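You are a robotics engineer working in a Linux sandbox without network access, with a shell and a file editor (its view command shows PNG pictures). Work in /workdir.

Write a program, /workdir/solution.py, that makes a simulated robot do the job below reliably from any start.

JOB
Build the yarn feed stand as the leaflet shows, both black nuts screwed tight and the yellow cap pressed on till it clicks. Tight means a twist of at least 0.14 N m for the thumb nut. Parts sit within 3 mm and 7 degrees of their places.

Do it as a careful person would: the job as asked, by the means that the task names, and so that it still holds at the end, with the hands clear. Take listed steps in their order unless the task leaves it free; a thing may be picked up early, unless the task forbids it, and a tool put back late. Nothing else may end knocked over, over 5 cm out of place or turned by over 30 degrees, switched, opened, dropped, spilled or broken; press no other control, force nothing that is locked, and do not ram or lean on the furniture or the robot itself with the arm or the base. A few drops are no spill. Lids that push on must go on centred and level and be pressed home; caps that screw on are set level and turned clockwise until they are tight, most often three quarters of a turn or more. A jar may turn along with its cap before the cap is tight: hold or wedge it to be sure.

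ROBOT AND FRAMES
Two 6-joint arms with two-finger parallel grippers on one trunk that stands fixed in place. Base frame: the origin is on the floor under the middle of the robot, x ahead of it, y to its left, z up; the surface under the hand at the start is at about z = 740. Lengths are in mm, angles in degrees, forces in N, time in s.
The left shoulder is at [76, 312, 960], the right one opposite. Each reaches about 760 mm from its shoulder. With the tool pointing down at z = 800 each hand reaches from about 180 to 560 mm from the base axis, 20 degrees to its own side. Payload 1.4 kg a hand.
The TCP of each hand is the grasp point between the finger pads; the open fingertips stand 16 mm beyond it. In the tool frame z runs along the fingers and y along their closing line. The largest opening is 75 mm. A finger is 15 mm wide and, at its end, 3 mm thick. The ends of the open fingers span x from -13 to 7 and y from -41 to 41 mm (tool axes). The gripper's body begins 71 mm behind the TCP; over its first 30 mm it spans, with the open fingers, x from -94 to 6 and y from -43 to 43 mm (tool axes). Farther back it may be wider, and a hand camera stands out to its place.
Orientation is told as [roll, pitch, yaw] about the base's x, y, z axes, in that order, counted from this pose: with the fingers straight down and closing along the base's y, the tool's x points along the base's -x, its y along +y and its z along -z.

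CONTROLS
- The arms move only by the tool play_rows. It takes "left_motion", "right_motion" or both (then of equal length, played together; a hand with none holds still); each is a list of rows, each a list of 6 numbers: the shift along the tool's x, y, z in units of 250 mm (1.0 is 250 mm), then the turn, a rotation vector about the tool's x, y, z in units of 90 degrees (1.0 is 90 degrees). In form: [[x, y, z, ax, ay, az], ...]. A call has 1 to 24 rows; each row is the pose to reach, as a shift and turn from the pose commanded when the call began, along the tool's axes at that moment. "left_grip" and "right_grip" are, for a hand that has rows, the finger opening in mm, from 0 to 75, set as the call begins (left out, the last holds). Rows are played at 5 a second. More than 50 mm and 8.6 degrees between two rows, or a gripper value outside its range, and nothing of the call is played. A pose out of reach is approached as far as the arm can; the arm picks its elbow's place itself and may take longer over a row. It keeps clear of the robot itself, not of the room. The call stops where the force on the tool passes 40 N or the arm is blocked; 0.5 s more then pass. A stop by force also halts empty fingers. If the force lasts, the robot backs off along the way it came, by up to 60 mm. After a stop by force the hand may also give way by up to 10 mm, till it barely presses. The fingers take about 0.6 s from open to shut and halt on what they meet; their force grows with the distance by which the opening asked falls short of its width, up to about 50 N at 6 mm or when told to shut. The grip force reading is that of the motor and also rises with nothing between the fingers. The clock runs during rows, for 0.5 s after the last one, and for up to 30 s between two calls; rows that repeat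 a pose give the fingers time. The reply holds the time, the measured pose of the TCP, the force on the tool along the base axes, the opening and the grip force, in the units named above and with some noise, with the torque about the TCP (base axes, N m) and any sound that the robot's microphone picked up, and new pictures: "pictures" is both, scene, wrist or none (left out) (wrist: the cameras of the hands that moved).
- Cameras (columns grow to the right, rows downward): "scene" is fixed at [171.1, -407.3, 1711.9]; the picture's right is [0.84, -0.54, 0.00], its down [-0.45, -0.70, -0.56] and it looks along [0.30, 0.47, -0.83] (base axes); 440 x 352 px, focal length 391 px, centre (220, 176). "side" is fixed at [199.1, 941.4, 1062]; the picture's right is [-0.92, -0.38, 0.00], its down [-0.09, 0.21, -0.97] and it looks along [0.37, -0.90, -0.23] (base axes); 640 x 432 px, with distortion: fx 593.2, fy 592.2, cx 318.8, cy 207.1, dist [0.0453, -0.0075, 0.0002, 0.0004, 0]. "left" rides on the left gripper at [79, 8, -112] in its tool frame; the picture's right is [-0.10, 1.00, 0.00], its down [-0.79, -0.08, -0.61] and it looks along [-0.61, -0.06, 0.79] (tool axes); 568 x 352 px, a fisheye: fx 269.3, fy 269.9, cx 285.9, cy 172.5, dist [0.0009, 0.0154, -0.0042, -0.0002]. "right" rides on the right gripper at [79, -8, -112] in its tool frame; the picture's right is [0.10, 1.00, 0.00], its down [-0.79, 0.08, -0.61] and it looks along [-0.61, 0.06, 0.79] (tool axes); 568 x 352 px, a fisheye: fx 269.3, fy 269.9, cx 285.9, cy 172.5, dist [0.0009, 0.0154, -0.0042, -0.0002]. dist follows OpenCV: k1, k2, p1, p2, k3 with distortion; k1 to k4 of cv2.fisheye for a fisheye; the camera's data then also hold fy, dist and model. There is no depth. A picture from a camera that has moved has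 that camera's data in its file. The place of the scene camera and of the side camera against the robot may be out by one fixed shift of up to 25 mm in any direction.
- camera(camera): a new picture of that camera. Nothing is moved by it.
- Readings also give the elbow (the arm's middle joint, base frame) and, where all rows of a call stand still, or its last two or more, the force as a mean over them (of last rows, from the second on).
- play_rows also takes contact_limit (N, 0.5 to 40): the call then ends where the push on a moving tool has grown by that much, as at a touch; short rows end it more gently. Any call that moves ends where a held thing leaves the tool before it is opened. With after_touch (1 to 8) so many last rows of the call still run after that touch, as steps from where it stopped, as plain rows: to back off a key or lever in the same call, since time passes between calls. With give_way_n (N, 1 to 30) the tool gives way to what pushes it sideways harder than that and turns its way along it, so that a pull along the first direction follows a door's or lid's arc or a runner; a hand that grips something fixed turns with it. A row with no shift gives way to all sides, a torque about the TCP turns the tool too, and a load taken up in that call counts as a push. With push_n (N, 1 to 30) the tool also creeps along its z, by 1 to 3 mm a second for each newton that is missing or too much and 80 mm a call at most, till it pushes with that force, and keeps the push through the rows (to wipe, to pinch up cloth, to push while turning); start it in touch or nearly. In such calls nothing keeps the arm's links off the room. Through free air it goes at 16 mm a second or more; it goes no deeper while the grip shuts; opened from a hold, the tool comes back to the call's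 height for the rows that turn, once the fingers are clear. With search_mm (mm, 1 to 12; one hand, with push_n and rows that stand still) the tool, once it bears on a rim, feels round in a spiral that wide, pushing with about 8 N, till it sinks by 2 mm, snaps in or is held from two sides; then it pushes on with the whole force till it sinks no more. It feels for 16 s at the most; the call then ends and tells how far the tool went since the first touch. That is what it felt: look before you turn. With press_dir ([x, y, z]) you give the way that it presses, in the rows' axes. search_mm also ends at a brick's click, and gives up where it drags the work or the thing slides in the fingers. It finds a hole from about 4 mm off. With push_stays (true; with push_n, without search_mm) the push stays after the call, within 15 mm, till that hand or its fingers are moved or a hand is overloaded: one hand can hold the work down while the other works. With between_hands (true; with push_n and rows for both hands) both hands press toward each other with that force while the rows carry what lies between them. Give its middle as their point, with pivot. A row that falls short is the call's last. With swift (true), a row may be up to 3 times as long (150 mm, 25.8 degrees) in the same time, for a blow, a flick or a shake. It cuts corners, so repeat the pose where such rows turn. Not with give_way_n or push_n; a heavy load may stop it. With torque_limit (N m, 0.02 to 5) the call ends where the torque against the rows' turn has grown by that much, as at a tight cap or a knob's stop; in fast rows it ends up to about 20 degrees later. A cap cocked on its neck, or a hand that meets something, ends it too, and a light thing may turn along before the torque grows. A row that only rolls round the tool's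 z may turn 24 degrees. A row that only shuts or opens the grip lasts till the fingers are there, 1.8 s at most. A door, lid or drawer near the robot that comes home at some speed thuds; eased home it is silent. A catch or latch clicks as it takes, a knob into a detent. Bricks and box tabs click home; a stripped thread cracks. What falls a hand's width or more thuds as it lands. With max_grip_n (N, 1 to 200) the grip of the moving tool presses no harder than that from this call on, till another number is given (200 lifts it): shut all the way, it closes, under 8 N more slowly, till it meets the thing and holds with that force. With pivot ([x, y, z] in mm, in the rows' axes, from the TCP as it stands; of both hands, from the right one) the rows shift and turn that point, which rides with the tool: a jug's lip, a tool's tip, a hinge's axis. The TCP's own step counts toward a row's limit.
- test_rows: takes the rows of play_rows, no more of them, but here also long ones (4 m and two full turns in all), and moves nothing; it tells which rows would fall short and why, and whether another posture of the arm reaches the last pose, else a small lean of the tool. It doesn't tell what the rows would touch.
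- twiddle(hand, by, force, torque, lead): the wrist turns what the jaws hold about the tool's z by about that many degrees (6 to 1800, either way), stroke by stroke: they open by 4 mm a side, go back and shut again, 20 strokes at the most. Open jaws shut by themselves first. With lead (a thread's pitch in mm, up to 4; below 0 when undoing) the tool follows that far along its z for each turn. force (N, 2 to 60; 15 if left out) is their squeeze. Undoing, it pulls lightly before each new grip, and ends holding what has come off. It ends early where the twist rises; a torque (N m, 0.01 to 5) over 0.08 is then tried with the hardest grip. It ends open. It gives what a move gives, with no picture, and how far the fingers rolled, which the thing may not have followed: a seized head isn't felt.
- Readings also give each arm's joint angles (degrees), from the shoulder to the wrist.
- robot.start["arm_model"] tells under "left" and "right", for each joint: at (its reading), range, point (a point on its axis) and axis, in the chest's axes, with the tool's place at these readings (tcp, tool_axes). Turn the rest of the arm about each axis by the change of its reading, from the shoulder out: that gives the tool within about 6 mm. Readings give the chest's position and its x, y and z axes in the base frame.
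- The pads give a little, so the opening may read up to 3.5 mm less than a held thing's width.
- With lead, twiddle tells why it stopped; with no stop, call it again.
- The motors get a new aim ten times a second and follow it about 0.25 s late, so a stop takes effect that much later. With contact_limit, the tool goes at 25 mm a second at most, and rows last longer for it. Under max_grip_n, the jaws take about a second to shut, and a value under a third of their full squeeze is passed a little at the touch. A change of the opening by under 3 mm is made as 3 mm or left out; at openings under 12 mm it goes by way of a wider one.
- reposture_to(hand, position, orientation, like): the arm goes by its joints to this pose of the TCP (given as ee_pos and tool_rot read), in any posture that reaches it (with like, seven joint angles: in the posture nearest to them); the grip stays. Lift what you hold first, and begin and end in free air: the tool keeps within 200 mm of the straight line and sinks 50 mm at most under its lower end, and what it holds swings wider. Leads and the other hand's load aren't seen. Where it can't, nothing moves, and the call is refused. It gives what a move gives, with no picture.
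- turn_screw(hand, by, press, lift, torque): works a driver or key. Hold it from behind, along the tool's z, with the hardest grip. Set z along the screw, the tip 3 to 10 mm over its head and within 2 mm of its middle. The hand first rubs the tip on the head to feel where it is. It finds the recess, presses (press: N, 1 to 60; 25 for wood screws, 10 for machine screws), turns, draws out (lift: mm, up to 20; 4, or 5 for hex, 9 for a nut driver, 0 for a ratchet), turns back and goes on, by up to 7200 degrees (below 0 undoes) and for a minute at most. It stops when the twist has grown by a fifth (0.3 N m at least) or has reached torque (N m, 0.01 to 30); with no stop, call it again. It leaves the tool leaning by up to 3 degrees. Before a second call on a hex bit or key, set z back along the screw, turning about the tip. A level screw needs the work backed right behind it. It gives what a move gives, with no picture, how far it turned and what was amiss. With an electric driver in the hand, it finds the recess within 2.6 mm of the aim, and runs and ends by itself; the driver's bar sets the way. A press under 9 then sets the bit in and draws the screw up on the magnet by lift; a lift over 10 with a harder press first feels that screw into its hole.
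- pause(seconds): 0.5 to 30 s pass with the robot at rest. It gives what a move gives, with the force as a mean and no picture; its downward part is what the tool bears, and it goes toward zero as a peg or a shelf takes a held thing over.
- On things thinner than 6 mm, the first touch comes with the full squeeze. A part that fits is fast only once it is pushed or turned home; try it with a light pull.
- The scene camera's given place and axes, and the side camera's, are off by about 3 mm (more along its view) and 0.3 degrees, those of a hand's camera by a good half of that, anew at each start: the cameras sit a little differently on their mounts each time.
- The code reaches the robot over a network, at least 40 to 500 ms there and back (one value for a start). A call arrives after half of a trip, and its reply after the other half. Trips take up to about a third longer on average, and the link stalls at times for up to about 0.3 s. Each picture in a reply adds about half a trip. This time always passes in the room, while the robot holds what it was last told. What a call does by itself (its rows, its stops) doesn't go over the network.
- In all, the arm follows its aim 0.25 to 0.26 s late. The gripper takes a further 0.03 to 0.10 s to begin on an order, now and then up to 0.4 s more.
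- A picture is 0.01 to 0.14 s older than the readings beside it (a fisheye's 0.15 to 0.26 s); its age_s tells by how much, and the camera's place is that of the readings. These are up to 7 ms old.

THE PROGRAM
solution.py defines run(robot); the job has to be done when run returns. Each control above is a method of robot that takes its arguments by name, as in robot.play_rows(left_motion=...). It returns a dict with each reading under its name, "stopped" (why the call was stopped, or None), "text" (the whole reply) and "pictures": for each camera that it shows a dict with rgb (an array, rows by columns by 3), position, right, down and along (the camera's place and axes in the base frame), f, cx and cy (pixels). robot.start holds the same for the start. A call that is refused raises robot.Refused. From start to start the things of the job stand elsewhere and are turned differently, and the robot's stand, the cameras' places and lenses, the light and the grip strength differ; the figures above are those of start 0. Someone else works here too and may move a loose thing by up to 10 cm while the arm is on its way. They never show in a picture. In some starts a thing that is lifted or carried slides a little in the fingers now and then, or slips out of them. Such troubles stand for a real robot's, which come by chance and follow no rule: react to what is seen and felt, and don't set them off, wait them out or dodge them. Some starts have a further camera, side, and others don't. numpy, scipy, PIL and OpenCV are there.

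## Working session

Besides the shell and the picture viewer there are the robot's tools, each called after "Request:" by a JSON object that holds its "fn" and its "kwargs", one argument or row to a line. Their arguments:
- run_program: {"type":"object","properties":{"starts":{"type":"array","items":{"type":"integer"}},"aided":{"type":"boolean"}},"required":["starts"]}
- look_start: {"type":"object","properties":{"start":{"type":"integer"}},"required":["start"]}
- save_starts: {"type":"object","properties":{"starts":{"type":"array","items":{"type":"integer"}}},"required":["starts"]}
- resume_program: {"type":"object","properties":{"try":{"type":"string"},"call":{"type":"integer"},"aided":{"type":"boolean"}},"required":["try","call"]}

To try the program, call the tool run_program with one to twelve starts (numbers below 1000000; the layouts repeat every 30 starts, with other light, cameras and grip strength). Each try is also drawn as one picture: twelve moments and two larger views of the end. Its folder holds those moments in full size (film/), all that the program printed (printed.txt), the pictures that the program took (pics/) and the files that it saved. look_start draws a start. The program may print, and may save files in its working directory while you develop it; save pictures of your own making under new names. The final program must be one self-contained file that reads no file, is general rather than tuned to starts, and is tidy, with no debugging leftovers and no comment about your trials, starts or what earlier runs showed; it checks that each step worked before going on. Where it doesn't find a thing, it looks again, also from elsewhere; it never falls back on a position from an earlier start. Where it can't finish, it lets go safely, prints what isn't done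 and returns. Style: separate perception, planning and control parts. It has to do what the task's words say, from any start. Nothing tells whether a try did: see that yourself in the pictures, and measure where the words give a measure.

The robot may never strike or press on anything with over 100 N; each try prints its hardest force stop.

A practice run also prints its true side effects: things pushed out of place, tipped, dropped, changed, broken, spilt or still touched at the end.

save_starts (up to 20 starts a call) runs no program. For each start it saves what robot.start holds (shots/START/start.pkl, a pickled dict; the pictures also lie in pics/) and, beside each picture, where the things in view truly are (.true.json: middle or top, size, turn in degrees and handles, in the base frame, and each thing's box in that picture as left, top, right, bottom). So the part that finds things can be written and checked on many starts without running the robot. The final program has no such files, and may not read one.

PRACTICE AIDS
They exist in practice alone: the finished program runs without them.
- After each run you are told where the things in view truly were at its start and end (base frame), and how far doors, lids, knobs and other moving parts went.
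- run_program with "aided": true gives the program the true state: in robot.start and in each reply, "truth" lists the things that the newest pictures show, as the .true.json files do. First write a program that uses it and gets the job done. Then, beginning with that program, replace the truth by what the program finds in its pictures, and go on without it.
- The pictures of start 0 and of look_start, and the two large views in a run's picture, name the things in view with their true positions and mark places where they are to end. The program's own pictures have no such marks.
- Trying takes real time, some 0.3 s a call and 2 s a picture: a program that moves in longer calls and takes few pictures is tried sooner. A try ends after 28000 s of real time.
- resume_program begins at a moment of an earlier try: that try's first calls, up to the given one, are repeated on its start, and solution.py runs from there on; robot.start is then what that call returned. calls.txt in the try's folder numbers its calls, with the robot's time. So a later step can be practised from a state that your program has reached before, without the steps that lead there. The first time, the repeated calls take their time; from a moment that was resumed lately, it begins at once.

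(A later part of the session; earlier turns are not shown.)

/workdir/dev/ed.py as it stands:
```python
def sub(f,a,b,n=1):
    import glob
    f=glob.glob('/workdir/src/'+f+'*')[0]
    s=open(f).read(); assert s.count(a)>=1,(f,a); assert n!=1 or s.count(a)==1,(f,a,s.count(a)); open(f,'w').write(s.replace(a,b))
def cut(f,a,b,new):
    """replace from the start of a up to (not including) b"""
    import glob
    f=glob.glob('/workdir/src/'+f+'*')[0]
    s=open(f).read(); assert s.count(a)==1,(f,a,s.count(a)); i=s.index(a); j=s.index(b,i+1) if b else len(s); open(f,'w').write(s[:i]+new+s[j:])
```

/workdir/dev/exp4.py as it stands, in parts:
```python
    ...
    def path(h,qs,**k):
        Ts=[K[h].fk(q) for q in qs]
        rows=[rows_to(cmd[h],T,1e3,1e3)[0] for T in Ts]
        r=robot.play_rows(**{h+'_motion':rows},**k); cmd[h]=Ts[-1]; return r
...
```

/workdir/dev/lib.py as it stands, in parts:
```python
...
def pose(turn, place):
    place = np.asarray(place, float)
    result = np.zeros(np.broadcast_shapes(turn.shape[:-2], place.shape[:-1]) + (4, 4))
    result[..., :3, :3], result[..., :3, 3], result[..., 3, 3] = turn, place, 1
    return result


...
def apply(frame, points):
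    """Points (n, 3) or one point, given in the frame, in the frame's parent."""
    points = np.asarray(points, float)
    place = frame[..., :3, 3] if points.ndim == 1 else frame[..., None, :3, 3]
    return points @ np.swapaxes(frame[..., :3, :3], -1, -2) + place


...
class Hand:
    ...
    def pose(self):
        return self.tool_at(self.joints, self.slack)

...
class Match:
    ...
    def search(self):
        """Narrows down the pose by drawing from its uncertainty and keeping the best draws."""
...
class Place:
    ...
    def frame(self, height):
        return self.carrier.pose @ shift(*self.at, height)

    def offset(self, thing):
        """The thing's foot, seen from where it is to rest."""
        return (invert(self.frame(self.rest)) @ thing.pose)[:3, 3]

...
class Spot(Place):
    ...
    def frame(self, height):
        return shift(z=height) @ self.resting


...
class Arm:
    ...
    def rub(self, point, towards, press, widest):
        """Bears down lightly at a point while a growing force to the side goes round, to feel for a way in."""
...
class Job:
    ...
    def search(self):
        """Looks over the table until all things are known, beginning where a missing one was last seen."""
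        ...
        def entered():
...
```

Request:
{"fn": "run_program", "kwargs": {
  "starts": [367,368,369,371,374,377,378,380,382,384,386,388],
  "aided": true
}}

```text
start 367: the program ran to its end; ended at 2159 s after 750 calls; force stops 0; side effects: none; picture: runs/035_start367/film.png
truly, at the start (base frame, mm): feed stand base middle [492.0, 30.0, 779.0], turned -92.0 degrees; tension disc middle [427.0, 343.0, 752.0], turned -63.0 degrees; wax ring middle [478.0, 245.0, 754.0], turned -63.0 degrees; brass weight middle [402.0, 392.0, 753.0], turned -63.0 degrees; cone seat middle [560.0, 215.0, 745.0], turned -90.0 degrees; yarn cone middle [638.0, -323.0, 785.0], turned -89.0 degrees; tension disc middle [442.0, -305.0, 752.0], turned -79.0 degrees; wax ring middle [420.0, -197.0, 754.0], turned -79.0 degrees; brass weight middle [453.0, -359.0, 753.0], turned -79.0 degrees; cone seat middle [540.0, -200.0, 745.0], turned -97.0 degrees; yarn cone middle [636.0, 170.0, 785.0], turned -92.0 degrees; square mast middle [675.0, -147.0, 837.0], turned -69.0 degrees; guide bar middle [604.0, 401.0, 747.0], turned -102.0 degrees; thumb nut middle [453.0, 294.0, 754.0], turned -63.0 degrees; thumb nut middle [431.0, -251.0, 754.0], turned -79.0 degrees; mast cap middle [532.0, -261.0, 748.0], turned -109.0 degrees
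truly, at the end (base frame, mm): feed stand base middle [492.0, 30.0, 779.0], turned -92.0 degrees; tension disc middle [426.0, 342.0, 752.0], turned -63.0 degrees; wax ring middle [476.0, 244.0, 754.0], turned -63.0 degrees; brass weight middle [402.0, 392.0, 753.0], turned -63.0 degrees; cone seat middle [560.0, 215.0, 745.0], turned -90.0 degrees; yarn cone middle [638.0, -323.0, 785.0], turned -89.0 degrees; tension disc middle [442.0, -305.0, 752.0], turned -79.0 degrees; wax ring middle [420.0, -197.0, 754.0], turned -79.0 degrees; brass weight middle [453.0, -359.0, 753.0], turned -79.0 degrees; cone seat middle [540.0, -200.0, 745.0], turned -97.0 degrees; yarn cone middle [636.0, 170.0, 785.0], turned -92.0 degrees; square mast middle [527.0, 29.0, 845.0], turned -92.0 degrees; guide bar middle [604.0, 401.0, 747.0], turned -102.0 degrees; thumb nut middle [453.0, 77.0, 814.0], turned 171.0 degrees; thumb nut middle [431.0, -251.0, 754.0], turned -79.0 degrees; mast cap middle [527.0, 29.0, 936.0], turned -81.0 degrees
thumb nut: a pose is out of the left arm's reach
thumb nut: the thumb nut does not go on

start 368: the program ran to its end; ended at 657 s after 213 calls; force stops 0; side effects: none; picture: runs/035_start368/film.png
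truly, at the start (base frame, mm): feed stand base middle [496.0, 31.0, 779.0], turned -91.0 degrees; tension disc middle [420.0, 312.0, 752.0], turned -121.0 degrees; wax ring middle [364.0, 218.0, 754.0], turned -121.0 degrees; brass weight middle [449.0, 360.0, 753.0], turned -121.0 degrees; cone seat middle [555.0, 212.0, 745.0], turned -110.0 degrees; yarn cone middle [702.0, -240.0, 785.0], turned -119.0 degrees; tension disc middle [360.0, -222.0, 752.0], turned -87.0 degrees; wax ring middle [355.0, -113.0, 754.0], turned -87.0 degrees; brass weight middle [363.0, -277.0, 753.0], turned -87.0 degrees; cone seat middle [450.0, -194.0, 745.0], turned -110.0 degrees; yarn cone middle [633.0, 204.0, 785.0], turned -91.0 degrees; square mast middle [734.0, -106.0, 837.0], turned -125.0 degrees; guide bar middle [607.0, 385.0, 747.0], turned -101.0 degrees; thumb nut middle [392.0, 265.0, 754.0], turned -121.0 degrees; thumb nut middle [357.0, -168.0, 754.0], turned -87.0 degrees; mast cap middle [491.0, -297.0, 748.0], turned -53.0 degrees
truly, at the end (base frame, mm): feed stand base middle [496.0, 31.0, 779.0], turned -91.0 degrees; tension disc middle [419.0, 313.0, 752.0], turned -122.0 degrees; wax ring middle [361.0, 220.0, 754.0], turned -122.0 degrees; brass weight middle [448.0, 360.0, 753.0], turned -122.0 degrees; cone seat middle [555.0, 212.0, 745.0], turned -110.0 degrees; yarn cone middle [702.0, -240.0, 785.0], turned -119.0 degrees; tension disc middle [360.0, -222.0, 752.0], turned -87.0 degrees; wax ring middle [355.0, -113.0, 754.0], turned -87.0 degrees; brass weight middle [363.0, -277.0, 753.0], turned -87.0 degrees; cone seat middle [450.0, -194.0, 745.0], turned -110.0 degrees; yarn cone middle [633.0, 204.0, 785.0], turned -91.0 degrees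; square mast middle [531.0, 30.0, 845.0], turned 179.0 degrees; guide bar middle [607.0, 385.0, 747.0], turned -101.0 degrees; thumb nut middle [456.0, 76.0, 814.0], turned 122.0 degrees; thumb nut middle [357.0, -168.0, 754.0], turned -87.0 degrees; mast cap middle [531.0, 30.0, 936.0], turned -26.0 degrees

start 369: the program ran to its end; ended at 2340 s after 805 calls; force stops 0; side effects: none; picture: runs/035_start369/film.png
truly, at the start (base frame, mm): feed stand base middle [491.0, 85.0, 779.0], turned -87.0 degrees; tension disc middle [352.0, 370.0, 752.0], turned -89.0 degrees; wax ring middle [353.0, 260.0, 754.0], turned -89.0 degrees; brass weight middle [351.0, 425.0, 753.0], turned -89.0 degrees; cone seat middle [635.0, 188.0, 745.0], turned -79.0 degrees; yarn cone middle [700.0, -220.0, 785.0], turned -61.0 degrees; tension disc middle [395.0, -228.0, 752.0], turned -90.0 degrees; wax ring middle [395.0, -118.0, 754.0], turned -90.0 degrees; brass weight middle [395.0, -283.0, 753.0], turned -90.0 degrees; cone seat middle [613.0, -118.0, 745.0], turned -65.0 degrees; yarn cone middle [611.0, 350.0, 785.0], turned -114.0 degrees; square mast middle [713.0, -51.0, 837.0], turned -59.0 degrees; guide bar middle [471.0, 426.0, 747.0], turned -110.0 degrees; thumb nut middle [352.0, 315.0, 754.0], turned -89.0 degrees; thumb nut middle [395.0, -173.0, 754.0], turned -90.0 degrees; mast cap middle [546.0, -261.0, 748.0], turned -103.0 degrees
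truly, at the end (base frame, mm): feed stand base middle [491.0, 85.0, 779.0], turned -87.0 degrees; tension disc middle [351.0, 370.0, 752.0], turned -90.0 degrees; wax ring middle [351.0, 260.0, 754.0], turned -90.0 degrees; brass weight middle [350.0, 425.0, 753.0], turned -90.0 degrees; cone seat middle [635.0, 188.0, 745.0], turned -79.0 degrees; yarn cone middle [700.0, -220.0, 785.0], turned -61.0 degrees; tension disc middle [395.0, -228.0, 752.0], turned -90.0 degrees; wax ring middle [395.0, -118.0, 754.0], turned -90.0 degrees; brass weight middle [395.0, -283.0, 753.0], turned -90.0 degrees; cone seat middle [613.0, -118.0, 745.0], turned -65.0 degrees; yarn cone middle [611.0, 350.0, 785.0], turned -114.0 degrees; square mast middle [526.0, 86.0, 845.0], turned -87.0 degrees; guide bar middle [471.0, 426.0, 747.0], turned -110.0 degrees; thumb nut middle [448.0, 127.0, 814.0], turned 133.0 degrees; thumb nut middle [395.0, -173.0, 754.0], turned -90.0 degrees; mast cap middle [526.0, 86.0, 936.0], turned -55.0 degrees
mast: the mast is not where it was
mast: the mast is not where it was
mast: the mast is not where it was

start 371: the program ran to its end; ended at 573 s after 211 calls; force stops 0; side effects: none; picture: runs/035_start371/film.png
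truly, at the start (base frame, mm): feed stand base middle [501.0, 22.0, 779.0], turned -90.0 degrees; tension disc middle [444.0, 309.0, 752.0], turned -97.0 degrees; wax ring middle [430.0, 200.0, 754.0], turned -97.0 degrees; brass weight middle [451.0, 363.0, 753.0], turned -97.0 degrees; cone seat middle [554.0, 204.0, 745.0], turned -80.0 degrees; yarn cone middle [696.0, -178.0, 785.0], turned -122.0 degrees; tension disc middle [367.0, -254.0, 752.0], turned -94.0 degrees; wax ring middle [374.0, -144.0, 754.0], turned -94.0 degrees; brass weight middle [363.0, -309.0, 753.0], turned -94.0 degrees; cone seat middle [602.0, -179.0, 745.0], turned -98.0 degrees; yarn cone middle [637.0, 261.0, 785.0], turned -105.0 degrees; square mast middle [707.0, -50.0, 837.0], turned -102.0 degrees; guide bar middle [590.0, 410.0, 747.0], turned -116.0 degrees; thumb nut middle [437.0, 254.0, 754.0], turned -97.0 degrees; thumb nut middle [370.0, -199.0, 754.0], turned -94.0 degrees; mast cap middle [442.0, -191.0, 748.0], turned -66.0 degrees
truly, at the end (base frame, mm): feed stand base middle [501.0, 22.0, 779.0], turned -90.0 degrees; tension disc middle [443.0, 309.0, 752.0], turned -98.0 degrees; wax ring middle [427.0, 200.0, 754.0], turned -98.0 degrees; brass weight middle [450.0, 363.0, 753.0], turned -98.0 degrees; cone seat middle [554.0, 204.0, 745.0], turned -80.0 degrees; yarn cone middle [696.0, -178.0, 785.0], turned -122.0 degrees; tension disc middle [367.0, -254.0, 752.0], turned -94.0 degrees; wax ring middle [374.0, -144.0, 754.0], turned -94.0 degrees; brass weight middle [363.0, -309.0, 753.0], turned -94.0 degrees; cone seat middle [602.0, -179.0, 745.0], turned -98.0 degrees; yarn cone middle [637.0, 261.0, 785.0], turned -105.0 degrees; square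 mast middle [536.0, 23.0, 845.0], turned -90.0 degrees; guide bar middle [590.0, 410.0, 747.0], turned -116.0 degrees; thumb nut middle [461.0, 67.0, 814.0], turned 153.0 degrees; thumb nut middle [370.0, -199.0, 754.0], turned -94.0 degrees; mast cap middle [536.0, 23.0, 936.0], turned -54.0 degrees

start 374: the program ran to its end; ended at 692 s after 234 calls; force stops 0; side effects: none; picture: runs/035_start374/film.png
truly, at the start (base frame, mm): feed stand base middle [505.0, 30.0, 779.0], turned -90.0 degrees; tension disc middle [419.0, 314.0, 752.0], turned -91.0 degrees; wax ring middle [418.0, 204.0, 754.0], turned -91.0 degrees; brass weight middle [420.0, 369.0, 753.0], turned -91.0 degrees; cone seat middle [642.0, 150.0, 745.0], turned -113.0 degrees; yarn cone middle [644.0, -245.0, 785.0], turned -108.0 degrees; tension disc middle [362.0, -135.0, 752.0], turned -72.0 degrees; wax ring middle [329.0, -30.0, 754.0], turned -72.0 degrees; brass weight middle [379.0, -187.0, 753.0], turned -72.0 degrees; cone seat middle [459.0, -164.0, 745.0], turned -94.0 degrees; yarn cone middle [636.0, 292.0, 785.0], turned -78.0 degrees; square mast middle [685.0, -140.0, 837.0], turned -95.0 degrees; guide bar middle [496.0, 300.0, 747.0], turned -86.0 degrees; thumb nut middle [418.0, 259.0, 754.0], turned -91.0 degrees; thumb nut middle [345.0, -83.0, 754.0], turned -72.0 degrees; mast cap middle [601.0, -177.0, 748.0], turned -52.0 degrees
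truly, at the end (base frame, mm): feed stand base middle [505.0, 30.0, 779.0], turned -90.0 degrees; tension disc middle [418.0, 314.0, 752.0], turned -92.0 degrees; wax ring middle [415.0, 203.0, 754.0], turned -92.0 degrees; brass weight middle [419.0, 369.0, 753.0], turned -92.0 degrees; cone seat middle [642.0, 150.0, 745.0], turned -113.0 degrees; yarn cone middle [577.0, -246.0, 785.0], turned -105.0 degrees; tension disc middle [362.0, -135.0, 752.0], turned -72.0 degrees; wax ring middle [329.0, -30.0, 754.0], turned -72.0 degrees; brass weight middle [379.0, -187.0, 753.0], turned -72.0 degrees; cone seat middle [459.0, -164.0, 745.0], turned -94.0 degrees; yarn cone middle [636.0, 292.0, 785.0], turned -78.0 degrees; square mast middle [540.0, 30.0, 845.0], turned -90.0 degrees; guide bar middle [496.0, 300.0, 747.0], turned -86.0 degrees; thumb nut middle [465.0, 75.0, 814.0], turned 154.0 degrees; thumb nut middle [345.0, -83.0, 754.0], turned -72.0 degrees; mast cap middle [540.0, 30.0, 936.0], turned -21.0 degrees

start 377: the program ran to its end; ended at 693 s after 246 calls; force stops 0; side effects: none; picture: runs/035_start377/film.png
truly, at the start (base frame, mm): feed stand base middle [511.0, 30.0, 779.0], turned -93.0 degrees; tension disc middle [356.0, 289.0, 752.0], turned -82.0 degrees; wax ring middle [371.0, 180.0, 754.0], turned -82.0 degrees; brass weight middle [348.0, 343.0, 753.0], turned -82.0 degrees; cone seat middle [645.0, 84.0, 745.0], turned -98.0 degrees; yarn cone middle [779.0, -136.0, 785.0], turned -91.0 degrees; tension disc middle [357.0, -179.0, 752.0], turned -98.0 degrees; wax ring middle [373.0, -70.0, 754.0], turned -98.0 degrees; brass weight middle [349.0, -234.0, 753.0], turned -98.0 degrees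; cone seat middle [515.0, -164.0, 745.0], turned -109.0 degrees; yarn cone middle [639.0, 188.0, 785.0], turned -96.0 degrees; square mast middle [660.0, -163.0, 837.0], turned -116.0 degrees; guide bar middle [631.0, 406.0, 747.0], turned -86.0 degrees; thumb nut middle [363.0, 235.0, 754.0], turned -82.0 degrees; thumb nut middle [365.0, -125.0, 754.0], turned -98.0 degrees; mast cap middle [484.0, -239.0, 748.0], turned -105.0 degrees
truly, at the end (base frame, mm): feed stand base middle [511.0, 30.0, 779.0], turned -93.0 degrees; tension disc middle [354.0, 289.0, 752.0], turned -82.0 degrees; wax ring middle [370.0, 180.0, 754.0], turned -82.0 degrees; brass weight middle [347.0, 343.0, 753.0], turned -82.0 degrees; cone seat middle [645.0, 84.0, 745.0], turned -98.0 degrees; yarn cone middle [779.0, -136.0, 785.0], turned -91.0 degrees; tension disc middle [357.0, -179.0, 752.0], turned -98.0 degrees; wax ring middle [373.0, -70.0, 754.0], turned -98.0 degrees; brass weight middle [349.0, -234.0, 753.0], turned -98.0 degrees; cone seat middle [515.0, -164.0, 745.0], turned -109.0 degrees; yarn cone middle [639.0, 188.0, 785.0], turned -96.0 degrees; square mast middle [546.0, 28.0, 845.0], turned -93.0 degrees; guide bar middle [631.0, 406.0, 747.0], turned -86.0 degrees; thumb nut middle [474.0, 77.0, 814.0], turned 164.0 degrees; thumb nut middle [365.0, -125.0, 754.0], turned -98.0 degrees; mast cap middle [546.0, 28.0, 936.0], turned -80.0 degrees

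start 378: the program ran to its end; ended at 806 s after 304 calls; force stops 0; side effects: none; picture: runs/035_start378/film.png
truly, at the start (base frame, mm): feed stand base middle [501.0, 29.0, 779.0], turned -87.0 degrees; tension disc middle [412.0, 333.0, 752.0], turned -58.0 degrees; wax ring middle [470.0, 239.0, 754.0], turned -58.0 degrees; brass weight middle [383.0, 380.0, 753.0], turned -58.0 degrees; cone seat middle [570.0, 217.0, 745.0], turned -93.0 degrees; yarn cone middle [633.0, -251.0, 785.0], turned -127.0 degrees; tension disc middle [466.0, -263.0, 752.0], turned -87.0 degrees; wax ring middle [460.0, -153.0, 754.0], turned -87.0 degrees; brass weight middle [469.0, -318.0, 753.0], turned -87.0 degrees; cone seat middle [542.0, -185.0, 745.0], turned -87.0 degrees; yarn cone middle [653.0, 176.0, 785.0], turned -57.0 degrees; square mast middle [677.0, -99.0, 837.0], turned -125.0 degrees; guide bar middle [582.0, 379.0, 747.0], turned -65.0 degrees; thumb nut middle [441.0, 286.0, 754.0], turned -58.0 degrees; thumb nut middle [463.0, -208.0, 754.0], turned -87.0 degrees; mast cap middle [530.0, -263.0, 748.0], turned -78.0 degrees
truly, at the end (base frame, mm): feed stand base middle [501.0, 29.0, 779.0], turned -87.0 degrees; tension disc middle [410.0, 333.0, 752.0], turned -59.0 degrees; wax ring middle [467.0, 239.0, 754.0], turned -59.0 degrees; brass weight middle [382.0, 380.0, 753.0], turned -59.0 degrees; cone seat middle [570.0, 217.0, 745.0], turned -93.0 degrees; yarn cone middle [633.0, -251.0, 785.0], turned -127.0 degrees; tension disc middle [466.0, -263.0, 752.0], turned -87.0 degrees; wax ring middle [460.0, -153.0, 754.0], turned -87.0 degrees; brass weight middle [469.0, -318.0, 753.0], turned -87.0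 degrees; cone seat middle [542.0, -185.0, 745.0], turned -87.0 degrees; yarn cone middle [649.0, 258.0, 785.0], turned -58.0 degrees; square mast middle [536.0, 30.0, 845.0], turned -177.0 degrees; guide bar middle [582.0, 379.0, 747.0], turned -65.0 degrees; thumb nut middle [459.0, 72.0, 814.0], turned 97.0 degrees; thumb nut middle [463.0, -208.0, 754.0], turned -87.0 degrees; mast cap middle [536.0, 30.0, 936.0], turned -51.0 degrees
thumb nut: a pose is out of the left arm's reach
thumb nut: there is no room to turn the nut

start 380: the program ran to its end; ended at 620 s after 236 calls; force stops 0; side effects: none; picture: runs/035_start380/film.png
truly, at the start (base frame, mm): feed stand base middle [504.0, 31.0, 779.0], turned -96.0 degrees; tension disc middle [433.0, 344.0, 752.0], turned -77.0 degrees; wax ring middle [458.0, 237.0, 754.0], turned -77.0 degrees; brass weight middle [420.0, 398.0, 753.0], turned -77.0 degrees; cone seat middle [548.0, 220.0, 745.0], turned -75.0 degrees; yarn cone middle [697.0, -226.0, 785.0], turned -80.0 degrees; tension disc middle [455.0, -267.0, 752.0], turned -75.0 degrees; wax ring middle [427.0, -160.0, 754.0], turned -75.0 degrees; brass weight middle [469.0, -320.0, 753.0], turned -75.0 degrees; cone seat middle [646.0, -90.0, 745.0], turned -90.0 degrees; yarn cone middle [664.0, 240.0, 785.0], turned -105.0 degrees; square mast middle [747.0, -111.0, 837.0], turned -107.0 degrees; guide bar middle [570.0, 394.0, 747.0], turned -96.0 degrees; thumb nut middle [445.0, 291.0, 754.0], turned -77.0 degrees; thumb nut middle [441.0, -213.0, 754.0], turned -75.0 degrees; mast cap middle [583.0, -264.0, 748.0], turned -122.0 degrees
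truly, at the end (base frame, mm): feed stand base middle [504.0, 31.0, 779.0], turned -96.0 degrees; tension disc middle [432.0, 344.0, 752.0], turned -77.0 degrees; wax ring middle [457.0, 238.0, 754.0], turned -77.0 degrees; brass weight middle [420.0, 398.0, 753.0], turned -77.0 degrees; cone seat middle [548.0, 220.0, 745.0], turned -75.0 degrees; yarn cone middle [697.0, -226.0, 785.0], turned -80.0 degrees; tension disc middle [455.0, -267.0, 752.0], turned -75.0 degrees; wax ring middle [427.0, -160.0, 754.0], turned -75.0 degrees; brass weight middle [469.0, -320.0, 753.0], turned -75.0 degrees; cone seat middle [646.0, -90.0, 745.0], turned -90.0 degrees; yarn cone middle [664.0, 240.0, 785.0], turned -105.0 degrees; square mast middle [539.0, 28.0, 845.0], turned -96.0 degrees; guide bar middle [570.0, 394.0, 747.0], turned -96.0 degrees; thumb nut middle [469.0, 80.0, 814.0], turned 150.0 degrees; thumb nut middle [441.0, -213.0, 754.0], turned -75.0 degrees; mast cap middle [539.0, 28.0, 936.0], turned -87.0 degrees

start 382: the program ran to its end; ended at 536 s after 200 calls; force stops 0; side effects: none; picture: runs/035_start382/film.png
truly, at the start (base frame, mm): feed stand base middle [509.0, 32.0, 779.0], turned -83.0 degrees; tension disc middle [410.0, 335.0, 752.0], turned -104.0 degrees; wax ring middle [384.0, 229.0, 754.0], turned -104.0 degrees; brass weight middle [424.0, 389.0, 753.0], turned -104.0 degrees; cone seat middle [553.0, 234.0, 745.0], turned -93.0 degrees; yarn cone middle [635.0, -297.0, 785.0], turned -88.0 degrees; tension disc middle [428.0, -292.0, 752.0], turned -84.0 degrees; wax ring middle [416.0, -182.0, 754.0], turned -84.0 degrees; brass weight middle [434.0, -346.0, 753.0], turned -84.0 degrees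; cone seat middle [533.0, -180.0, 745.0], turned -70.0 degrees; yarn cone middle [645.0, 231.0, 785.0], turned -89.0 degrees; square mast middle [716.0, -176.0, 837.0], turned -99.0 degrees; guide bar middle [592.0, 383.0, 747.0], turned -64.0 degrees; thumb nut middle [397.0, 282.0, 754.0], turned -104.0 degrees; thumb nut middle [422.0, -237.0, 754.0], turned -84.0 degrees; mast cap middle [564.0, -247.0, 748.0], turned -89.0 degrees
truly, at the end (base frame, mm): feed stand base middle [509.0, 32.0, 779.0], turned -83.0 degrees; tension disc middle [409.0, 336.0, 752.0], turned -104.0 degrees; wax ring middle [382.0, 229.0, 754.0], turned -104.0 degrees; brass weight middle [423.0, 389.0, 753.0], turned -104.0 degrees; cone seat middle [553.0, 234.0, 745.0], turned -93.0 degrees; yarn cone middle [635.0, -297.0, 785.0], turned -88.0 degrees; tension disc middle [428.0, -292.0, 752.0], turned -84.0 degrees; wax ring middle [416.0, -182.0, 754.0], turned -84.0 degrees; brass weight middle [434.0, -346.0, 753.0], turned -84.0 degrees; cone seat middle [533.0, -180.0, 745.0], turned -70.0 degrees; yarn cone middle [645.0, 231.0, 785.0], turned -89.0 degrees; square mast middle [544.0, 36.0, 845.0], turned -83.0 degrees; guide bar middle [592.0, 383.0, 747.0], turned -64.0 degrees; thumb nut middle [464.0, 72.0, 814.0], turned 129.0 degrees; thumb nut middle [422.0, -237.0, 754.0], turned -84.0 degrees; mast cap middle [544.0, 36.0, 936.0], turned -64.0 degrees

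start 384: the program ran to its end; ended at 557 s after 214 calls; force stops 0; side effects: none; picture: runs/035_start384/film.png
truly, at the start (base frame, mm): feed stand base middle [508.0, 36.0, 779.0], turned -88.0 degrees; tension disc middle [430.0, 332.0, 752.0], turned -114.0 degrees; wax ring middle [386.0, 231.0, 754.0], turned -114.0 degrees; brass weight middle [453.0, 382.0, 753.0], turned -114.0 degrees; cone seat middle [642.0, 179.0, 745.0], turned -93.0 degrees; yarn cone middle [618.0, -234.0, 785.0], turned -89.0 degrees; tension disc middle [411.0, -285.0, 752.0], turned -80.0 degrees; wax ring middle [392.0, -177.0, 754.0], turned -80.0 degrees; brass weight middle [421.0, -340.0, 753.0], turned -80.0 degrees; cone seat middle [519.0, -192.0, 745.0], turned -80.0 degrees; yarn cone middle [550.0, 304.0, 785.0], turned -111.0 degrees; square mast middle [672.0, -88.0, 837.0], turned -90.0 degrees; guide bar middle [628.0, 389.0, 747.0], turned -84.0 degrees; thumb nut middle [408.0, 282.0, 754.0], turned -114.0 degrees; thumb nut middle [402.0, -231.0, 754.0], turned -80.0 degrees; mast cap middle [523.0, -289.0, 748.0], turned -79.0 degrees
truly, at the end (base frame, mm): feed stand base middle [507.0, 36.0, 779.0], turned -88.0 degrees; tension disc middle [428.0, 332.0, 752.0], turned -115.0 degrees; wax ring middle [382.0, 233.0, 754.0], turned -115.0 degrees; brass weight middle [452.0, 382.0, 753.0], turned -115.0 degrees; cone seat middle [642.0, 179.0, 745.0], turned -93.0 degrees; yarn cone middle [618.0, -234.0, 785.0], turned -89.0 degrees; tension disc middle [411.0, -285.0, 752.0], turned -80.0 degrees; wax ring middle [392.0, -177.0, 754.0], turned -80.0 degrees; brass weight middle [421.0, -340.0, 753.0], turned -80.0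 degrees; cone seat middle [519.0, -192.0, 745.0], turned -80.0 degrees; yarn cone middle [550.0, 304.0, 785.0], turned -111.0 degrees; square mast middle [542.0, 37.0, 845.0], turned -88.0 degrees; guide bar middle [628.0, 389.0, 747.0], turned -84.0 degrees; thumb nut middle [466.0, 79.0, 814.0], turned 129.0 degrees; thumb nut middle [402.0, -231.0, 754.0], turned -80.0 degrees; mast cap middle [542.0, 37.0, 936.0], turned -53.0 degrees

start 386: the program ran to its end; ended at 540 s after 208 calls; force stops 0; side effects: none; picture: runs/035_start386/film.png
truly, at the start (base frame, mm): feed stand base middle [538.0, 28.0, 779.0], turned -94.0 degrees; tension disc middle [407.0, 286.0, 752.0], turned -90.0 degrees; wax ring middle [407.0, 176.0, 754.0], turned -90.0 degrees; brass weight middle [407.0, 341.0, 753.0], turned -90.0 degrees; cone seat middle [541.0, 222.0, 745.0], turned -113.0 degrees; yarn cone middle [618.0, -285.0, 785.0], turned -76.0 degrees; tension disc middle [359.0, -142.0, 752.0], turned -108.0 degrees; wax ring middle [394.0, -38.0, 754.0], turned -108.0 degrees; brass weight middle [342.0, -194.0, 753.0], turned -108.0 degrees; cone seat middle [494.0, -198.0, 745.0], turned -78.0 degrees; yarn cone middle [648.0, 221.0, 785.0], turned -92.0 degrees; square mast middle [690.0, -152.0, 837.0], turned -90.0 degrees; guide bar middle [552.0, 423.0, 747.0], turned -107.0 degrees; thumb nut middle [407.0, 231.0, 754.0], turned -90.0 degrees; thumb nut middle [377.0, -90.0, 754.0], turned -108.0 degrees; mast cap middle [552.0, -310.0, 748.0], turned -110.0 degrees
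truly, at the end (base frame, mm): feed stand base middle [538.0, 28.0, 779.0], turned -93.0 degrees; tension disc middle [406.0, 286.0, 752.0], turned -91.0 degrees; wax ring middle [404.0, 176.0, 754.0], turned -91.0 degrees; brass weight middle [406.0, 341.0, 753.0], turned -91.0 degrees; cone seat middle [541.0, 222.0, 745.0], turned -113.0 degrees; yarn cone middle [618.0, -285.0, 785.0], turned -76.0 degrees; tension disc middle [359.0, -142.0, 752.0], turned -108.0 degrees; wax ring middle [394.0, -38.0, 754.0], turned -108.0 degrees; brass weight middle [342.0, -194.0, 753.0], turned -108.0 degrees; cone seat middle [494.0, -198.0, 745.0], turned -78.0 degrees; yarn cone middle [648.0, 221.0, 785.0], turned -92.0 degrees; square mast middle [573.0, 26.0, 845.0], turned -93.0 degrees; guide bar middle [552.0, 423.0, 747.0], turned -107.0 degrees; thumb nut middle [501.0, 76.0, 814.0], turned 156.0 degrees; thumb nut middle [377.0, -90.0, 754.0], turned -108.0 degrees; mast cap middle [573.0, 26.0, 936.0], turned -74.0 degrees

start 388: the program ran to its end; ended at 558 s after 208 calls; force stops 0; side effects: none; picture: runs/035_start388/film.png
truly, at the start (base frame, mm): feed stand base middle [515.0, 30.0, 779.0], turned -86.0 degrees; tension disc middle [427.0, 319.0, 752.0], turned -98.0 degrees; wax ring middle [411.0, 211.0, 754.0], turned -98.0 degrees; brass weight middle [435.0, 374.0, 753.0], turned -98.0 degrees; cone seat middle [552.0, 221.0, 745.0], turned -93.0 degrees; yarn cone middle [636.0, -228.0, 785.0], turned -81.0 degrees; tension disc middle [372.0, -251.0, 752.0], turned -53.0 degrees; wax ring middle [306.0, -163.0, 754.0], turned -53.0 degrees; brass weight middle [405.0, -295.0, 753.0], turned -53.0 degrees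; cone seat middle [530.0, -200.0, 745.0], turned -96.0 degrees; yarn cone middle [631.0, 215.0, 785.0], turned -86.0 degrees; square mast middle [727.0, -170.0, 837.0], turned -92.0 degrees; guide bar middle [524.0, 396.0, 747.0], turned -83.0 degrees; thumb nut middle [419.0, 265.0, 754.0], turned -98.0 degrees; thumb nut middle [339.0, -207.0, 754.0], turned -53.0 degrees; mast cap middle [611.0, -153.0, 748.0], turned -65.0 degrees
truly, at the end (base frame, mm): feed stand base middle [515.0, 30.0, 779.0], turned -86.0 degrees; tension disc middle [426.0, 320.0, 752.0], turned -99.0 degrees; wax ring middle [408.0, 211.0, 754.0], turned -99.0 degrees; brass weight middle [435.0, 374.0, 753.0], turned -99.0 degrees; cone seat middle [552.0, 221.0, 745.0], turned -93.0 degrees; yarn cone middle [636.0, -228.0, 785.0], turned -81.0 degrees; tension disc middle [372.0, -251.0, 752.0], turned -53.0 degrees; wax ring middle [306.0, -163.0, 754.0], turned -53.0 degrees; brass weight middle [405.0, -295.0, 753.0], turned -53.0 degrees; cone seat middle [530.0, -200.0, 745.0], turned -96.0 degrees; yarn cone middle [631.0, 215.0, 785.0], turned -86.0 degrees; square mast middle [550.0, 32.0, 845.0], turned -86.0 degrees; guide bar middle [524.0, 396.0, 747.0], turned -83.0 degrees; thumb nut middle [472.0, 72.0, 814.0], turned 150.0 degrees; thumb nut middle [339.0, -207.0, 754.0], turned -53.0 degrees; mast cap middle [550.0, 32.0, 936.0], turned -47.0 degrees
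```

```bash
cd /workdir && cat > tmp/ab.py <<'EOF'
import glob,re,sys,numpy as np,collections
T=collections.defaultdict(list)
for f in sorted(glob.glob('runs/%s*/notes.txt'%sys.argv[1])):
    out=[];cur=None
    for l in open(f,errors='ignore'):
        m=re.search(r'TRIAL (.*) (\d)',l)
        if m: cur=[m.group(1),int(m.group(2)),0]
        if 'entered?' in l and cur: cur[2]+=1
        m=re.search(r'RESULT (\w+)',l)
        if m and cur:
            ok=m.group(1)=='True'; out.append('%s%s:%d%s'%(cur[0][0],'ON'[cur[1]],cur[2],'' if ok else '!')); T[cur[0],cur[1]].append((min(cur[2],12),ok and cur[2]<=12)); cur=None
        if 'TROUBLE' in l: out.append('TR')
    print(f[14:17],' '.join(out))
for k,v in sorted(T.items()):
    v=np.array(v); print(k,len(v),'mean checks',v[:,0].mean().round(1),'fails',int((1-v[:,1]).sum()))
EOF
python3 tmp/ab.py 035 | cut -c1-260
```

```text
367 tO:4 tN:5 tO:4 tN:4 tO:1 TR tO:12! tN:12! tO:12! tN:12! tO:12! tN:12! TR tO:12! tN:7 tO:1 tN:1 tO:1 tN:1 tN:1 cN:3 cO:2 cN:3 cO:1 cN:1 cO:1 cN:1
368 tN:2 tO:4 tN:1 tO:2 tN:3 tO:5 tN:2 cO:3 cN:3 cO:2 cN:2 cO:3 cN:8 cN:3
369 tN:3 tO:3 tN:4 tO:4 tN:1 tO:1 tN:1 TR TR TR cN:11 cO:12! cN:3 cO:9 cN:6 cO:11 cN:9
371 tO:1 tN:2 tO:1 tN:3 tO:1 tN:2 tN:2 cN:3 cO:2 cN:2 cO:3 cN:3 cO:3 cN:1
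374 tN:4 tO:4 tN:2 tO:1 tN:2 tO:3 tN:5 cO:6 cN:12 cO:3 cN:2 cO:2 cN:2 cN:3
377 tO:1 tN:2 tO:4 tN:1 tO:1 tN:2 tN:2 cO:12! cN:12! cO:2 cN:3 cO:6 cN:9 cN:12
378 TR TR tO:3 tN:1 tO:4 tN:4 tO:2 tN:3 tN:6 cO:2 cN:12! cO:8 cN:9 cO:1 cN:5 cN:2
380 tO:1 tN:2 tO:3 tN:2 tO:3 tN:4 tN:2 cO:3 cN:5 cO:2 cN:2 cO:2 cN:12! cN:8
382 tO:3 tN:4 tO:5 tN:2 tO:2 tN:2 tN:2 cN:3 cO:3 cN:2 cO:1 cN:1 cO:1 cN:1
384 tO:1 tN:3 tO:2 tN:1 tO:2 tN:2 tN:1 cO:2 cN:1 cO:3 cN:6 cO:2 cN:2 cN:3
386 tO:3 tN:2 tO:1 tN:1 tO:2 tN:1 tN:1 cO:2 cN:3 cO:6 cN:2 cO:3 cN:3 cN:2
388 tN:3 tO:1 tN:4 tO:1 tN:1 tO:4 tN:2 cN:8 cO:1 cN:1 cO:1 cN:1 cO:1 cN:1
('cap', 0) 36 mean checks 3.5 fails 2
('cap', 1) 48 mean checks 4.4 fails 3
('thumb nut', 0) 42 mean checks 3.3 fails 4
('thumb nut', 1) 53 mean checks 3.0 fails 3
```

```bash
cd /workdir && cat > tmp/e4.py <<'EOF'
import sys
sys.path.insert(0, "dev")
from ed import sub, cut
sub("f", '''        trim, pull = np.zeros((2, 3))  # these make up for how far off the foot lands, and for its drift in rubbing
''', '''        trim = np.zeros(3)
''')
sub("f", '''                arm.rub(thing.pose[:3, 3], apply(place.frame(0), aim + trim + pull), 1.5, widest)
                if entered():
                    return
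                pull = np.clip(pull + (aim - place.offset(thing)) * [0.6, 0.6, 0], -4, 4)
''', '''                arm.rub(thing.pose[:3, 3], apply(place.frame(0), aim), 1.5, widest)
                if entered():
                    return
''')
EOF
python3 tmp/e4.py; grep -av "entered\|TRIAL\|RESULT\|held \|lifted\|press" runs/035_start369/notes.txt | awk '{k=$3" "$4" "$5; if (k==p) {n++} else {if(n) print "   (+"n" more)"; n=0; print}; p=k}' | cut -c1-130 | head -70
```

```text
[12 32] checkpoint thumb nut left
[12 32] verify cone seat [635.59 161.1  740.01]
[14 36] FOUND block [700. -80. 740.]
[14 36] verify tension disc [360.78 358.24 747.63]
   (+2 more)
[21 52] LOST tension disc [ 369. -246.  748.]
[21 52] search ['tension disc'] [500. -80. 740.]
[23 57] verify block [697.33 -87.43 739.93]
[25 62] verify block [696.98 -87.75 739.94]
[27 66] LOST block [697. -87. 740.]
[27 66] search ['block', 'tension disc'] [500.  80. 740.]
   (+4 more)
[42 111] FOUND block [697. -87. 740.]
[42 111] verify block [697.3 -87.5 740. ]
[45 121] verify block [697.13 -87.26 739.98]
[47 126] LOST block [697. -87. 740.]
[47 126] search ['block', 'tension disc'] [ 500. -240.  740.]
[49 131] shifted right mast [-0.1  0.3 24.1 -0.  -0.1 -0. ] 0.62 2
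[49 131] search ['block', 'tension disc'] [500. 240. 740.]
[52 139] FOUND block [697. -87. 740.]
[52 139] verify block [696.9 -87.  740. ]
[55 149] verify block [697.05 -87.35 739.97]
[57 153] LOST block [697. -87. 740.]
[57 153] search ['block', 'tension disc'] [ 330. -240.  740.]
   (+1 more)
[62 167] FOUND tension disc [ 369. -246.  748.]
[62 167] verify tension disc [ 369.2  -246.11  747.6 ]
   (+1 more)
[67 180] shifted right mast [  25.  -318.7    1.4    0.6   -0.1   20.5] 0.48 19
[67 180] LOST tension disc [ 368. -246.  748.]
[67 180] search ['block', 'tension disc'] [ 670. -240.  740.]
   (+1 more)
[72 195] FOUND block [696. -86. 740.]
[72 195] verify block [696.07 -86.32 740.01]
[75 204] verify block [696.56 -87.72 739.94]
[77 210] LOST block [697. -88. 740.]
[77 210] search ['block', 'tension disc'] [ 500. -400.  740.]
   (+1 more)
[82 224] FOUND block [696. -86. 740.]
[82 224] verify block [695.95 -85.7  740.  ]
[85 234] verify block [696.69 -87.66 739.88]
[87 238] LOST block [696. -88. 740.]
[87 238] search ['block', 'tension disc'] [ 330. -400.  740.]
   (+1 more)
[92 251] FOUND block [696. -87. 740.]
[92 251] verify block [695.97 -86.72 740.  ]
[95 259] verify block [696.54 -87.45 739.91]
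[97 265] LOST block [696. -88. 740.]
[97 265] search ['block', 'tension disc'] [ 670. -400.  740.]
   (+1 more)
[102 280] taker [np.float64(0.1)]
[102 280] plan left thumb nut 0
[105 288] FOUND block [695. -86. 740.]
[107 294] take thumb nut [-0.36 -0.09  1.14]
[110 302]   shut True 24.7 [ 2.97  0.13 16.72]
[114 314] FOUND tension disc [ 369. -246.  748.]
[177 499] checkpoint mast right
[177 499] verify block [697.08 -87.42 739.64]
[180 509] verify block [697.12 -87.43 739.62]
[182 513] LOST block [697. -87. 740.]
[182 513] verify tension disc [ 368.65 -246.91  747.6 ]
   (+1 more)
[186 522] LOST tension disc [ 369. -246.  748.]
[186 522] search ['block', 'tension disc'] [500. -80. 740.]
   (+5 more)
[204 577] FOUND block [696. -87. 740.]
[204 577] verify block [696.42 -86.63 740.01]
[207 586] verify block [696.46 -87.04 739.89]
[209 590] LOST block [696. -87. 740.]
[209 590] search ['block', 'tension disc'] [ 500. -240.  740.]
```

```bash
cd /workdir && PRE='
_c=Match.convincing
def _cv(self):
    k=[k for k,v in SHAPES.items() if v is self.shape][0]; r=_c(self)
    if k in("block","tension disc") and self.edge_share>.55: print("cv",CUR[0].n,k,r,"len %d exp %.2f edge %.2f least %.2f col %.2f contrast %.2f table %s"%(self.length,self.exposure,self.edge_share,self.least_share,self.colour_share,self.contrast,self.on_table()))
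    return r
Match.convincing=_cv' timeout 550 python3 dev/ov.py 035_start369 12 19 21 25 27 | grep "^cv\|block\|disc"
```

```text
cv 14 block True len 132 exp 1.00 edge 0.79 least 0.63 col 0.99 contrast 0.98 table True
cv 14 block True len 144 exp 1.00 edge 0.81 least 0.63 col 0.99 contrast 0.98 table True
cv 14 block True len 143 exp 1.00 edge 0.78 least 0.61 col 0.98 contrast 0.98 table True
cv 14 block True len 131 exp 1.00 edge 0.79 least 0.63 col 0.99 contrast 0.98 table True
cv 14 block True len 119 exp 1.00 edge 0.78 least 0.61 col 1.00 contrast 0.98 table True
cv 14 block True len 140 exp 1.00 edge 0.79 least 0.63 col 0.98 contrast 0.98 table True
```

View /workdir/tmp/m.png

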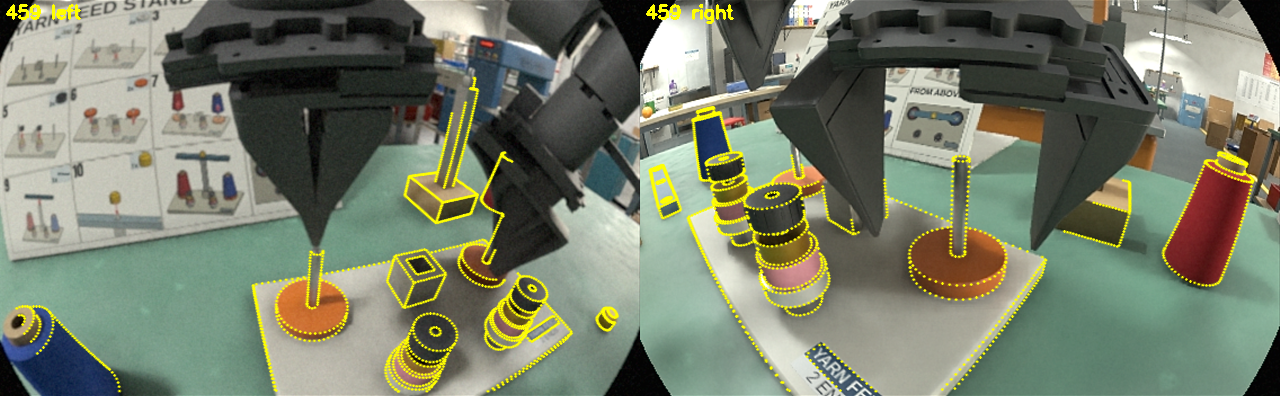

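```bash
cd /workdir && sed -n 1,66p src/c_perception.py
```

```text
# ======================================================================================
# Perception
# ======================================================================================

def read_tool(reply, side):
    turn = Rotation.from_euler("xyz", reply[side + "_tool_rot"], degrees=True).as_matrix()
    return pose(turn @ TOOL_DOWN, reply[side + "_ee_pos"])


class View:
    """One fisheye picture of a hand camera, with the maps that shapes are matched against."""

    TABLE_COLOUR = np.array([0.72, 1.0, 0.84], np.float32)

    def __init__(self, picture, hand):
        self.hand = hand
        self.focal = np.array([picture["f"], picture["fy"]])
        self.centre = np.array([picture["cx"], picture["cy"]])
        self.distortion = np.r_[np.asarray(picture["dist"])[::-1], 1.0]
        raw = picture["rgb"].astype(np.float32) + 1
        smooth = cv2.GaussianBlur(raw, (0, 0), 0.8)
        red, blue = smooth[..., 0] / smooth[..., 1], smooth[..., 2] / smooth[..., 1]
        table = (red > 0.55) & (red < 0.85) & (blue > 0.68) & (blue < 0.98) & (blue > red) & (smooth[..., 1] > 45)
        if table.mean() > 0.05:
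            hand.table_colour = np.median(smooth[table], axis=0)
        gain = self.TABLE_COLOUR / hand.table_colour
        self.rgb, self.hsv = raw * gain, cv2.cvtColor(smooth * gain, cv2.COLOR_RGB2HSV)
        self.last = np.array(raw.shape[1::-1]) - 1
        self.maps = {}

    def project(self, points):
        off_axis = np.hypot(points[..., 0], points[..., 1]) + 1e-9
        angle = np.minimum(np.arctan2(off_axis, points[..., 2]), 1.5)
        bent = angle * np.polyval(self.distortion, angle ** 2)
        return points[..., :2] * (bent / off_axis)[..., None] * self.focal + self.centre

    def rays(self, pixels):
        flat = (pixels - self.centre) / self.focal
        angle = bent = np.linalg.norm(flat, axis=-1, keepdims=True) + 1e-9
        for _ in range(5):
            angle = bent / np.polyval(self.distortion, angle ** 2)
        return np.concatenate([flat / bent * np.sin(angle), np.cos(angle)], -1)

    def shows(self, pixels):
        in_frame = ((pixels > 3) & (pixels < self.last - 3)).all(-1)
        return in_frame & (np.linalg.norm((pixels - self.centre) / self.focal, axis=-1) < 1.06)

    def index(self, pixels):
        whole = np.clip(pixels + 0.5, 0, self.last).astype(int)
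        return whole[..., 1], whole[..., 0]

    def colour(self, name):
        """How well each pixel has the named colour, 0 to 1."""
        if name not in self.maps:
            hue, saturation, value = cv2.split(self.hsv)
            channels = ((hue + 60) % 360 - 60, saturation, value)
            fits = [np.clip(np.minimum(channel - low, high - channel) / soft + 0.5, 0, 1)
                    for channel, (low, high), soft in zip(channels, COLOURS[name], (5, 0.08, 0.2))]
            self.maps[name] = fits[0] * fits[1] * fits[2]
        return self.maps[name]

    def edge_maps(self, blur):
        """Strength of edges across each of eight directions, 0 to 1."""
        if blur not in self.maps:
```

```bash
cd /workdir && sed -n 12,30p runs/035_start369/calls.txt | cut -c1-120; timeout 550 python3 dev/ov.py 035_start369 12 19 21 25 27 2>&1 | tail -12 | cut -c1-200; cat /tmp/rp/notes.txt | tail -20 | cut -c1-200; awk -F'[][ ]' '$2<=27' runs/035_start369/notes.txt
```

```text
12 32.0 s play_rows
13 35.0 s play_rows
14 36.2 s play_rows
15 39.6 s play_rows
16 40.8 s play_rows
17 43.9 s play_rows
18 46.3 s play_rows
19 47.5 s play_rows
20 50.6 s play_rows
21 51.9 s play_rows
22 55.9 s play_rows
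23 57.2 s play_rows
24 61.0 s play_rows
25 62.2 s play_rows
26 65.2 s play_rows
27 66.5 s play_rows
28 70.3 s play_rows
29 72.9 s play_rows
30 74.2 s play_rows
                  ~~~~~~~~^^
  File "solution.py", line 1837, in survey
    self.rig.look(arm)
    ~~~~~~~~~~~~~^^^^^
  File "solution.py", line 1730, in look
    return self.world.survey(self.views(*arms), at_hand)
                             ~~~~~~~~~~^^^^^^^
  File "solution.py", line 1726, in views
    return [View(reply["pictures"][arm.side], arm.hand) for arm in arms]
                 ~~~~~~~~~~~~~~~~~^^^^^^^^^^
KeyError: 'right'

[14 36] FOUND blue cone [624. 340. 740.]
[14 36] FOUND cone seat [648. 173. 740.]
[16 41] CRASH Traceback (most recent call last):
  File "solution.py", line 2407, in run
    try: experiment(robot)
         ~~~~~~~~~~^^^^^^^
  File "solution.py", line 2460, in experiment
    j=Job(robot); j.survey(); j.steps=[j.steps[i] for i in STEPS]
                  ~~~~~~~~^^
  File "solution.py", line 1837, in survey
    self.rig.look(arm)
    ~~~~~~~~~~~~~^^^^^
  File "solution.py", line 1730, in look
    return self.world.survey(self.views(*arms), at_hand)
                             ~~~~~~~~~~^^^^^^^
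  File "solution.py", line 1726, in views
    return [View(reply["pictures"][arm.side], arm.hand) for arm in arms]
                 ~~~~~~~~~~~~~~~~~^^^^^^^^^^
KeyError: 'right'

[12 32] checkpoint thumb nut left
[12 32] verify cone seat [635.59 161.1  740.01]
[14 36] FOUND block [700. -80. 740.]
[14 36] verify tension disc [360.78 358.24 747.63]
[16 41] verify tension disc [ 374.48 -244.84  747.57]
[19 48] verify tension disc [ 368.18 -246.96  747.67]
[21 52] LOST tension disc [ 369. -246.  748.]
[21 52] search ['tension disc'] [500. -80. 740.]
[23 57] verify block [697.33 -87.43 739.93]
[25 62] verify block [696.98 -87.75 739.94]
[27 66] LOST block [697. -87. 740.]
[27 66] search ['block', 'tension disc'] [500.  80. 740.]
```

```bash
cd /workdir && PRE='
_c=Match.convincing
def _cv(self):
    k=[k for k,v in SHAPES.items() if v is self.shape][0]; r=_c(self)
    if k in("block","tension disc") and CUR[0].n>14: print("cv",CUR[0].n,k,r,"len %d exp %.2f edge %.2f least %.2f col %.2f contrast %.2f table %s"%(self.length,self.exposure,self.edge_share,self.least_share,self.colour_share,self.contrast,self.on_table()))
    return r
Match.convincing=_cv' timeout 550 python3 dev/ov.py 035_start369 0 19 21 25 27 | grep "^cv\|block\|disc" | awk '!s[$2 $3 $4]++' | cut -c1-130
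```

```text
cv 16 tension disc True len 153 exp 1.00 edge 0.88 least 0.79 col 0.96 contrast 0.94 table True
19 right block share 0.95 0.81 len 157 sur 3 moved [-0.2 -2.6 -0.1  0.   0.  -0.3]
cv 19 block False len 157 exp 0.95 edge 0.95 least 0.74 col 0.81 contrast 0.79 table False
19 right tension disc share 0.92 0.79 len 147 sur 2 moved [0.  0.4 0.1 0.  0.  0. ]
cv 19 tension disc False len 147 exp 1.00 edge 0.92 least 0.89 col 0.79 contrast 0.79 table False
cv 21 block False len 145 exp 0.93 edge 1.00 least 0.90 col 0.75 contrast 0.72 table False
cv 21 tension disc False len 156 exp 1.00 edge 0.93 least 0.86 col 0.50 contrast 0.50 table False
cv 23 block False len 158 exp 0.56 edge 0.95 least 0.80 col 0.74 contrast 0.74 table False
cv 23 tension disc False len 198 exp 1.00 edge 0.47 least 0.43 col 0.57 contrast 0.42 table False
cv 25 block False len 201 exp 0.95 edge 1.00 least 0.92 col 0.76 contrast 0.74 table False
cv 25 tension disc False len 69 exp 0.72 edge 0.26 least 0.09 col 0.30 contrast 0.18 table False
cv 27 block False len 255 exp 0.96 edge 0.96 least 0.93 col 0.74 contrast 0.74 table False
cv 27 tension disc False len 99 exp 1.00 edge 0.41 least 0.27 col 0.33 contrast 0.29 table False
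```

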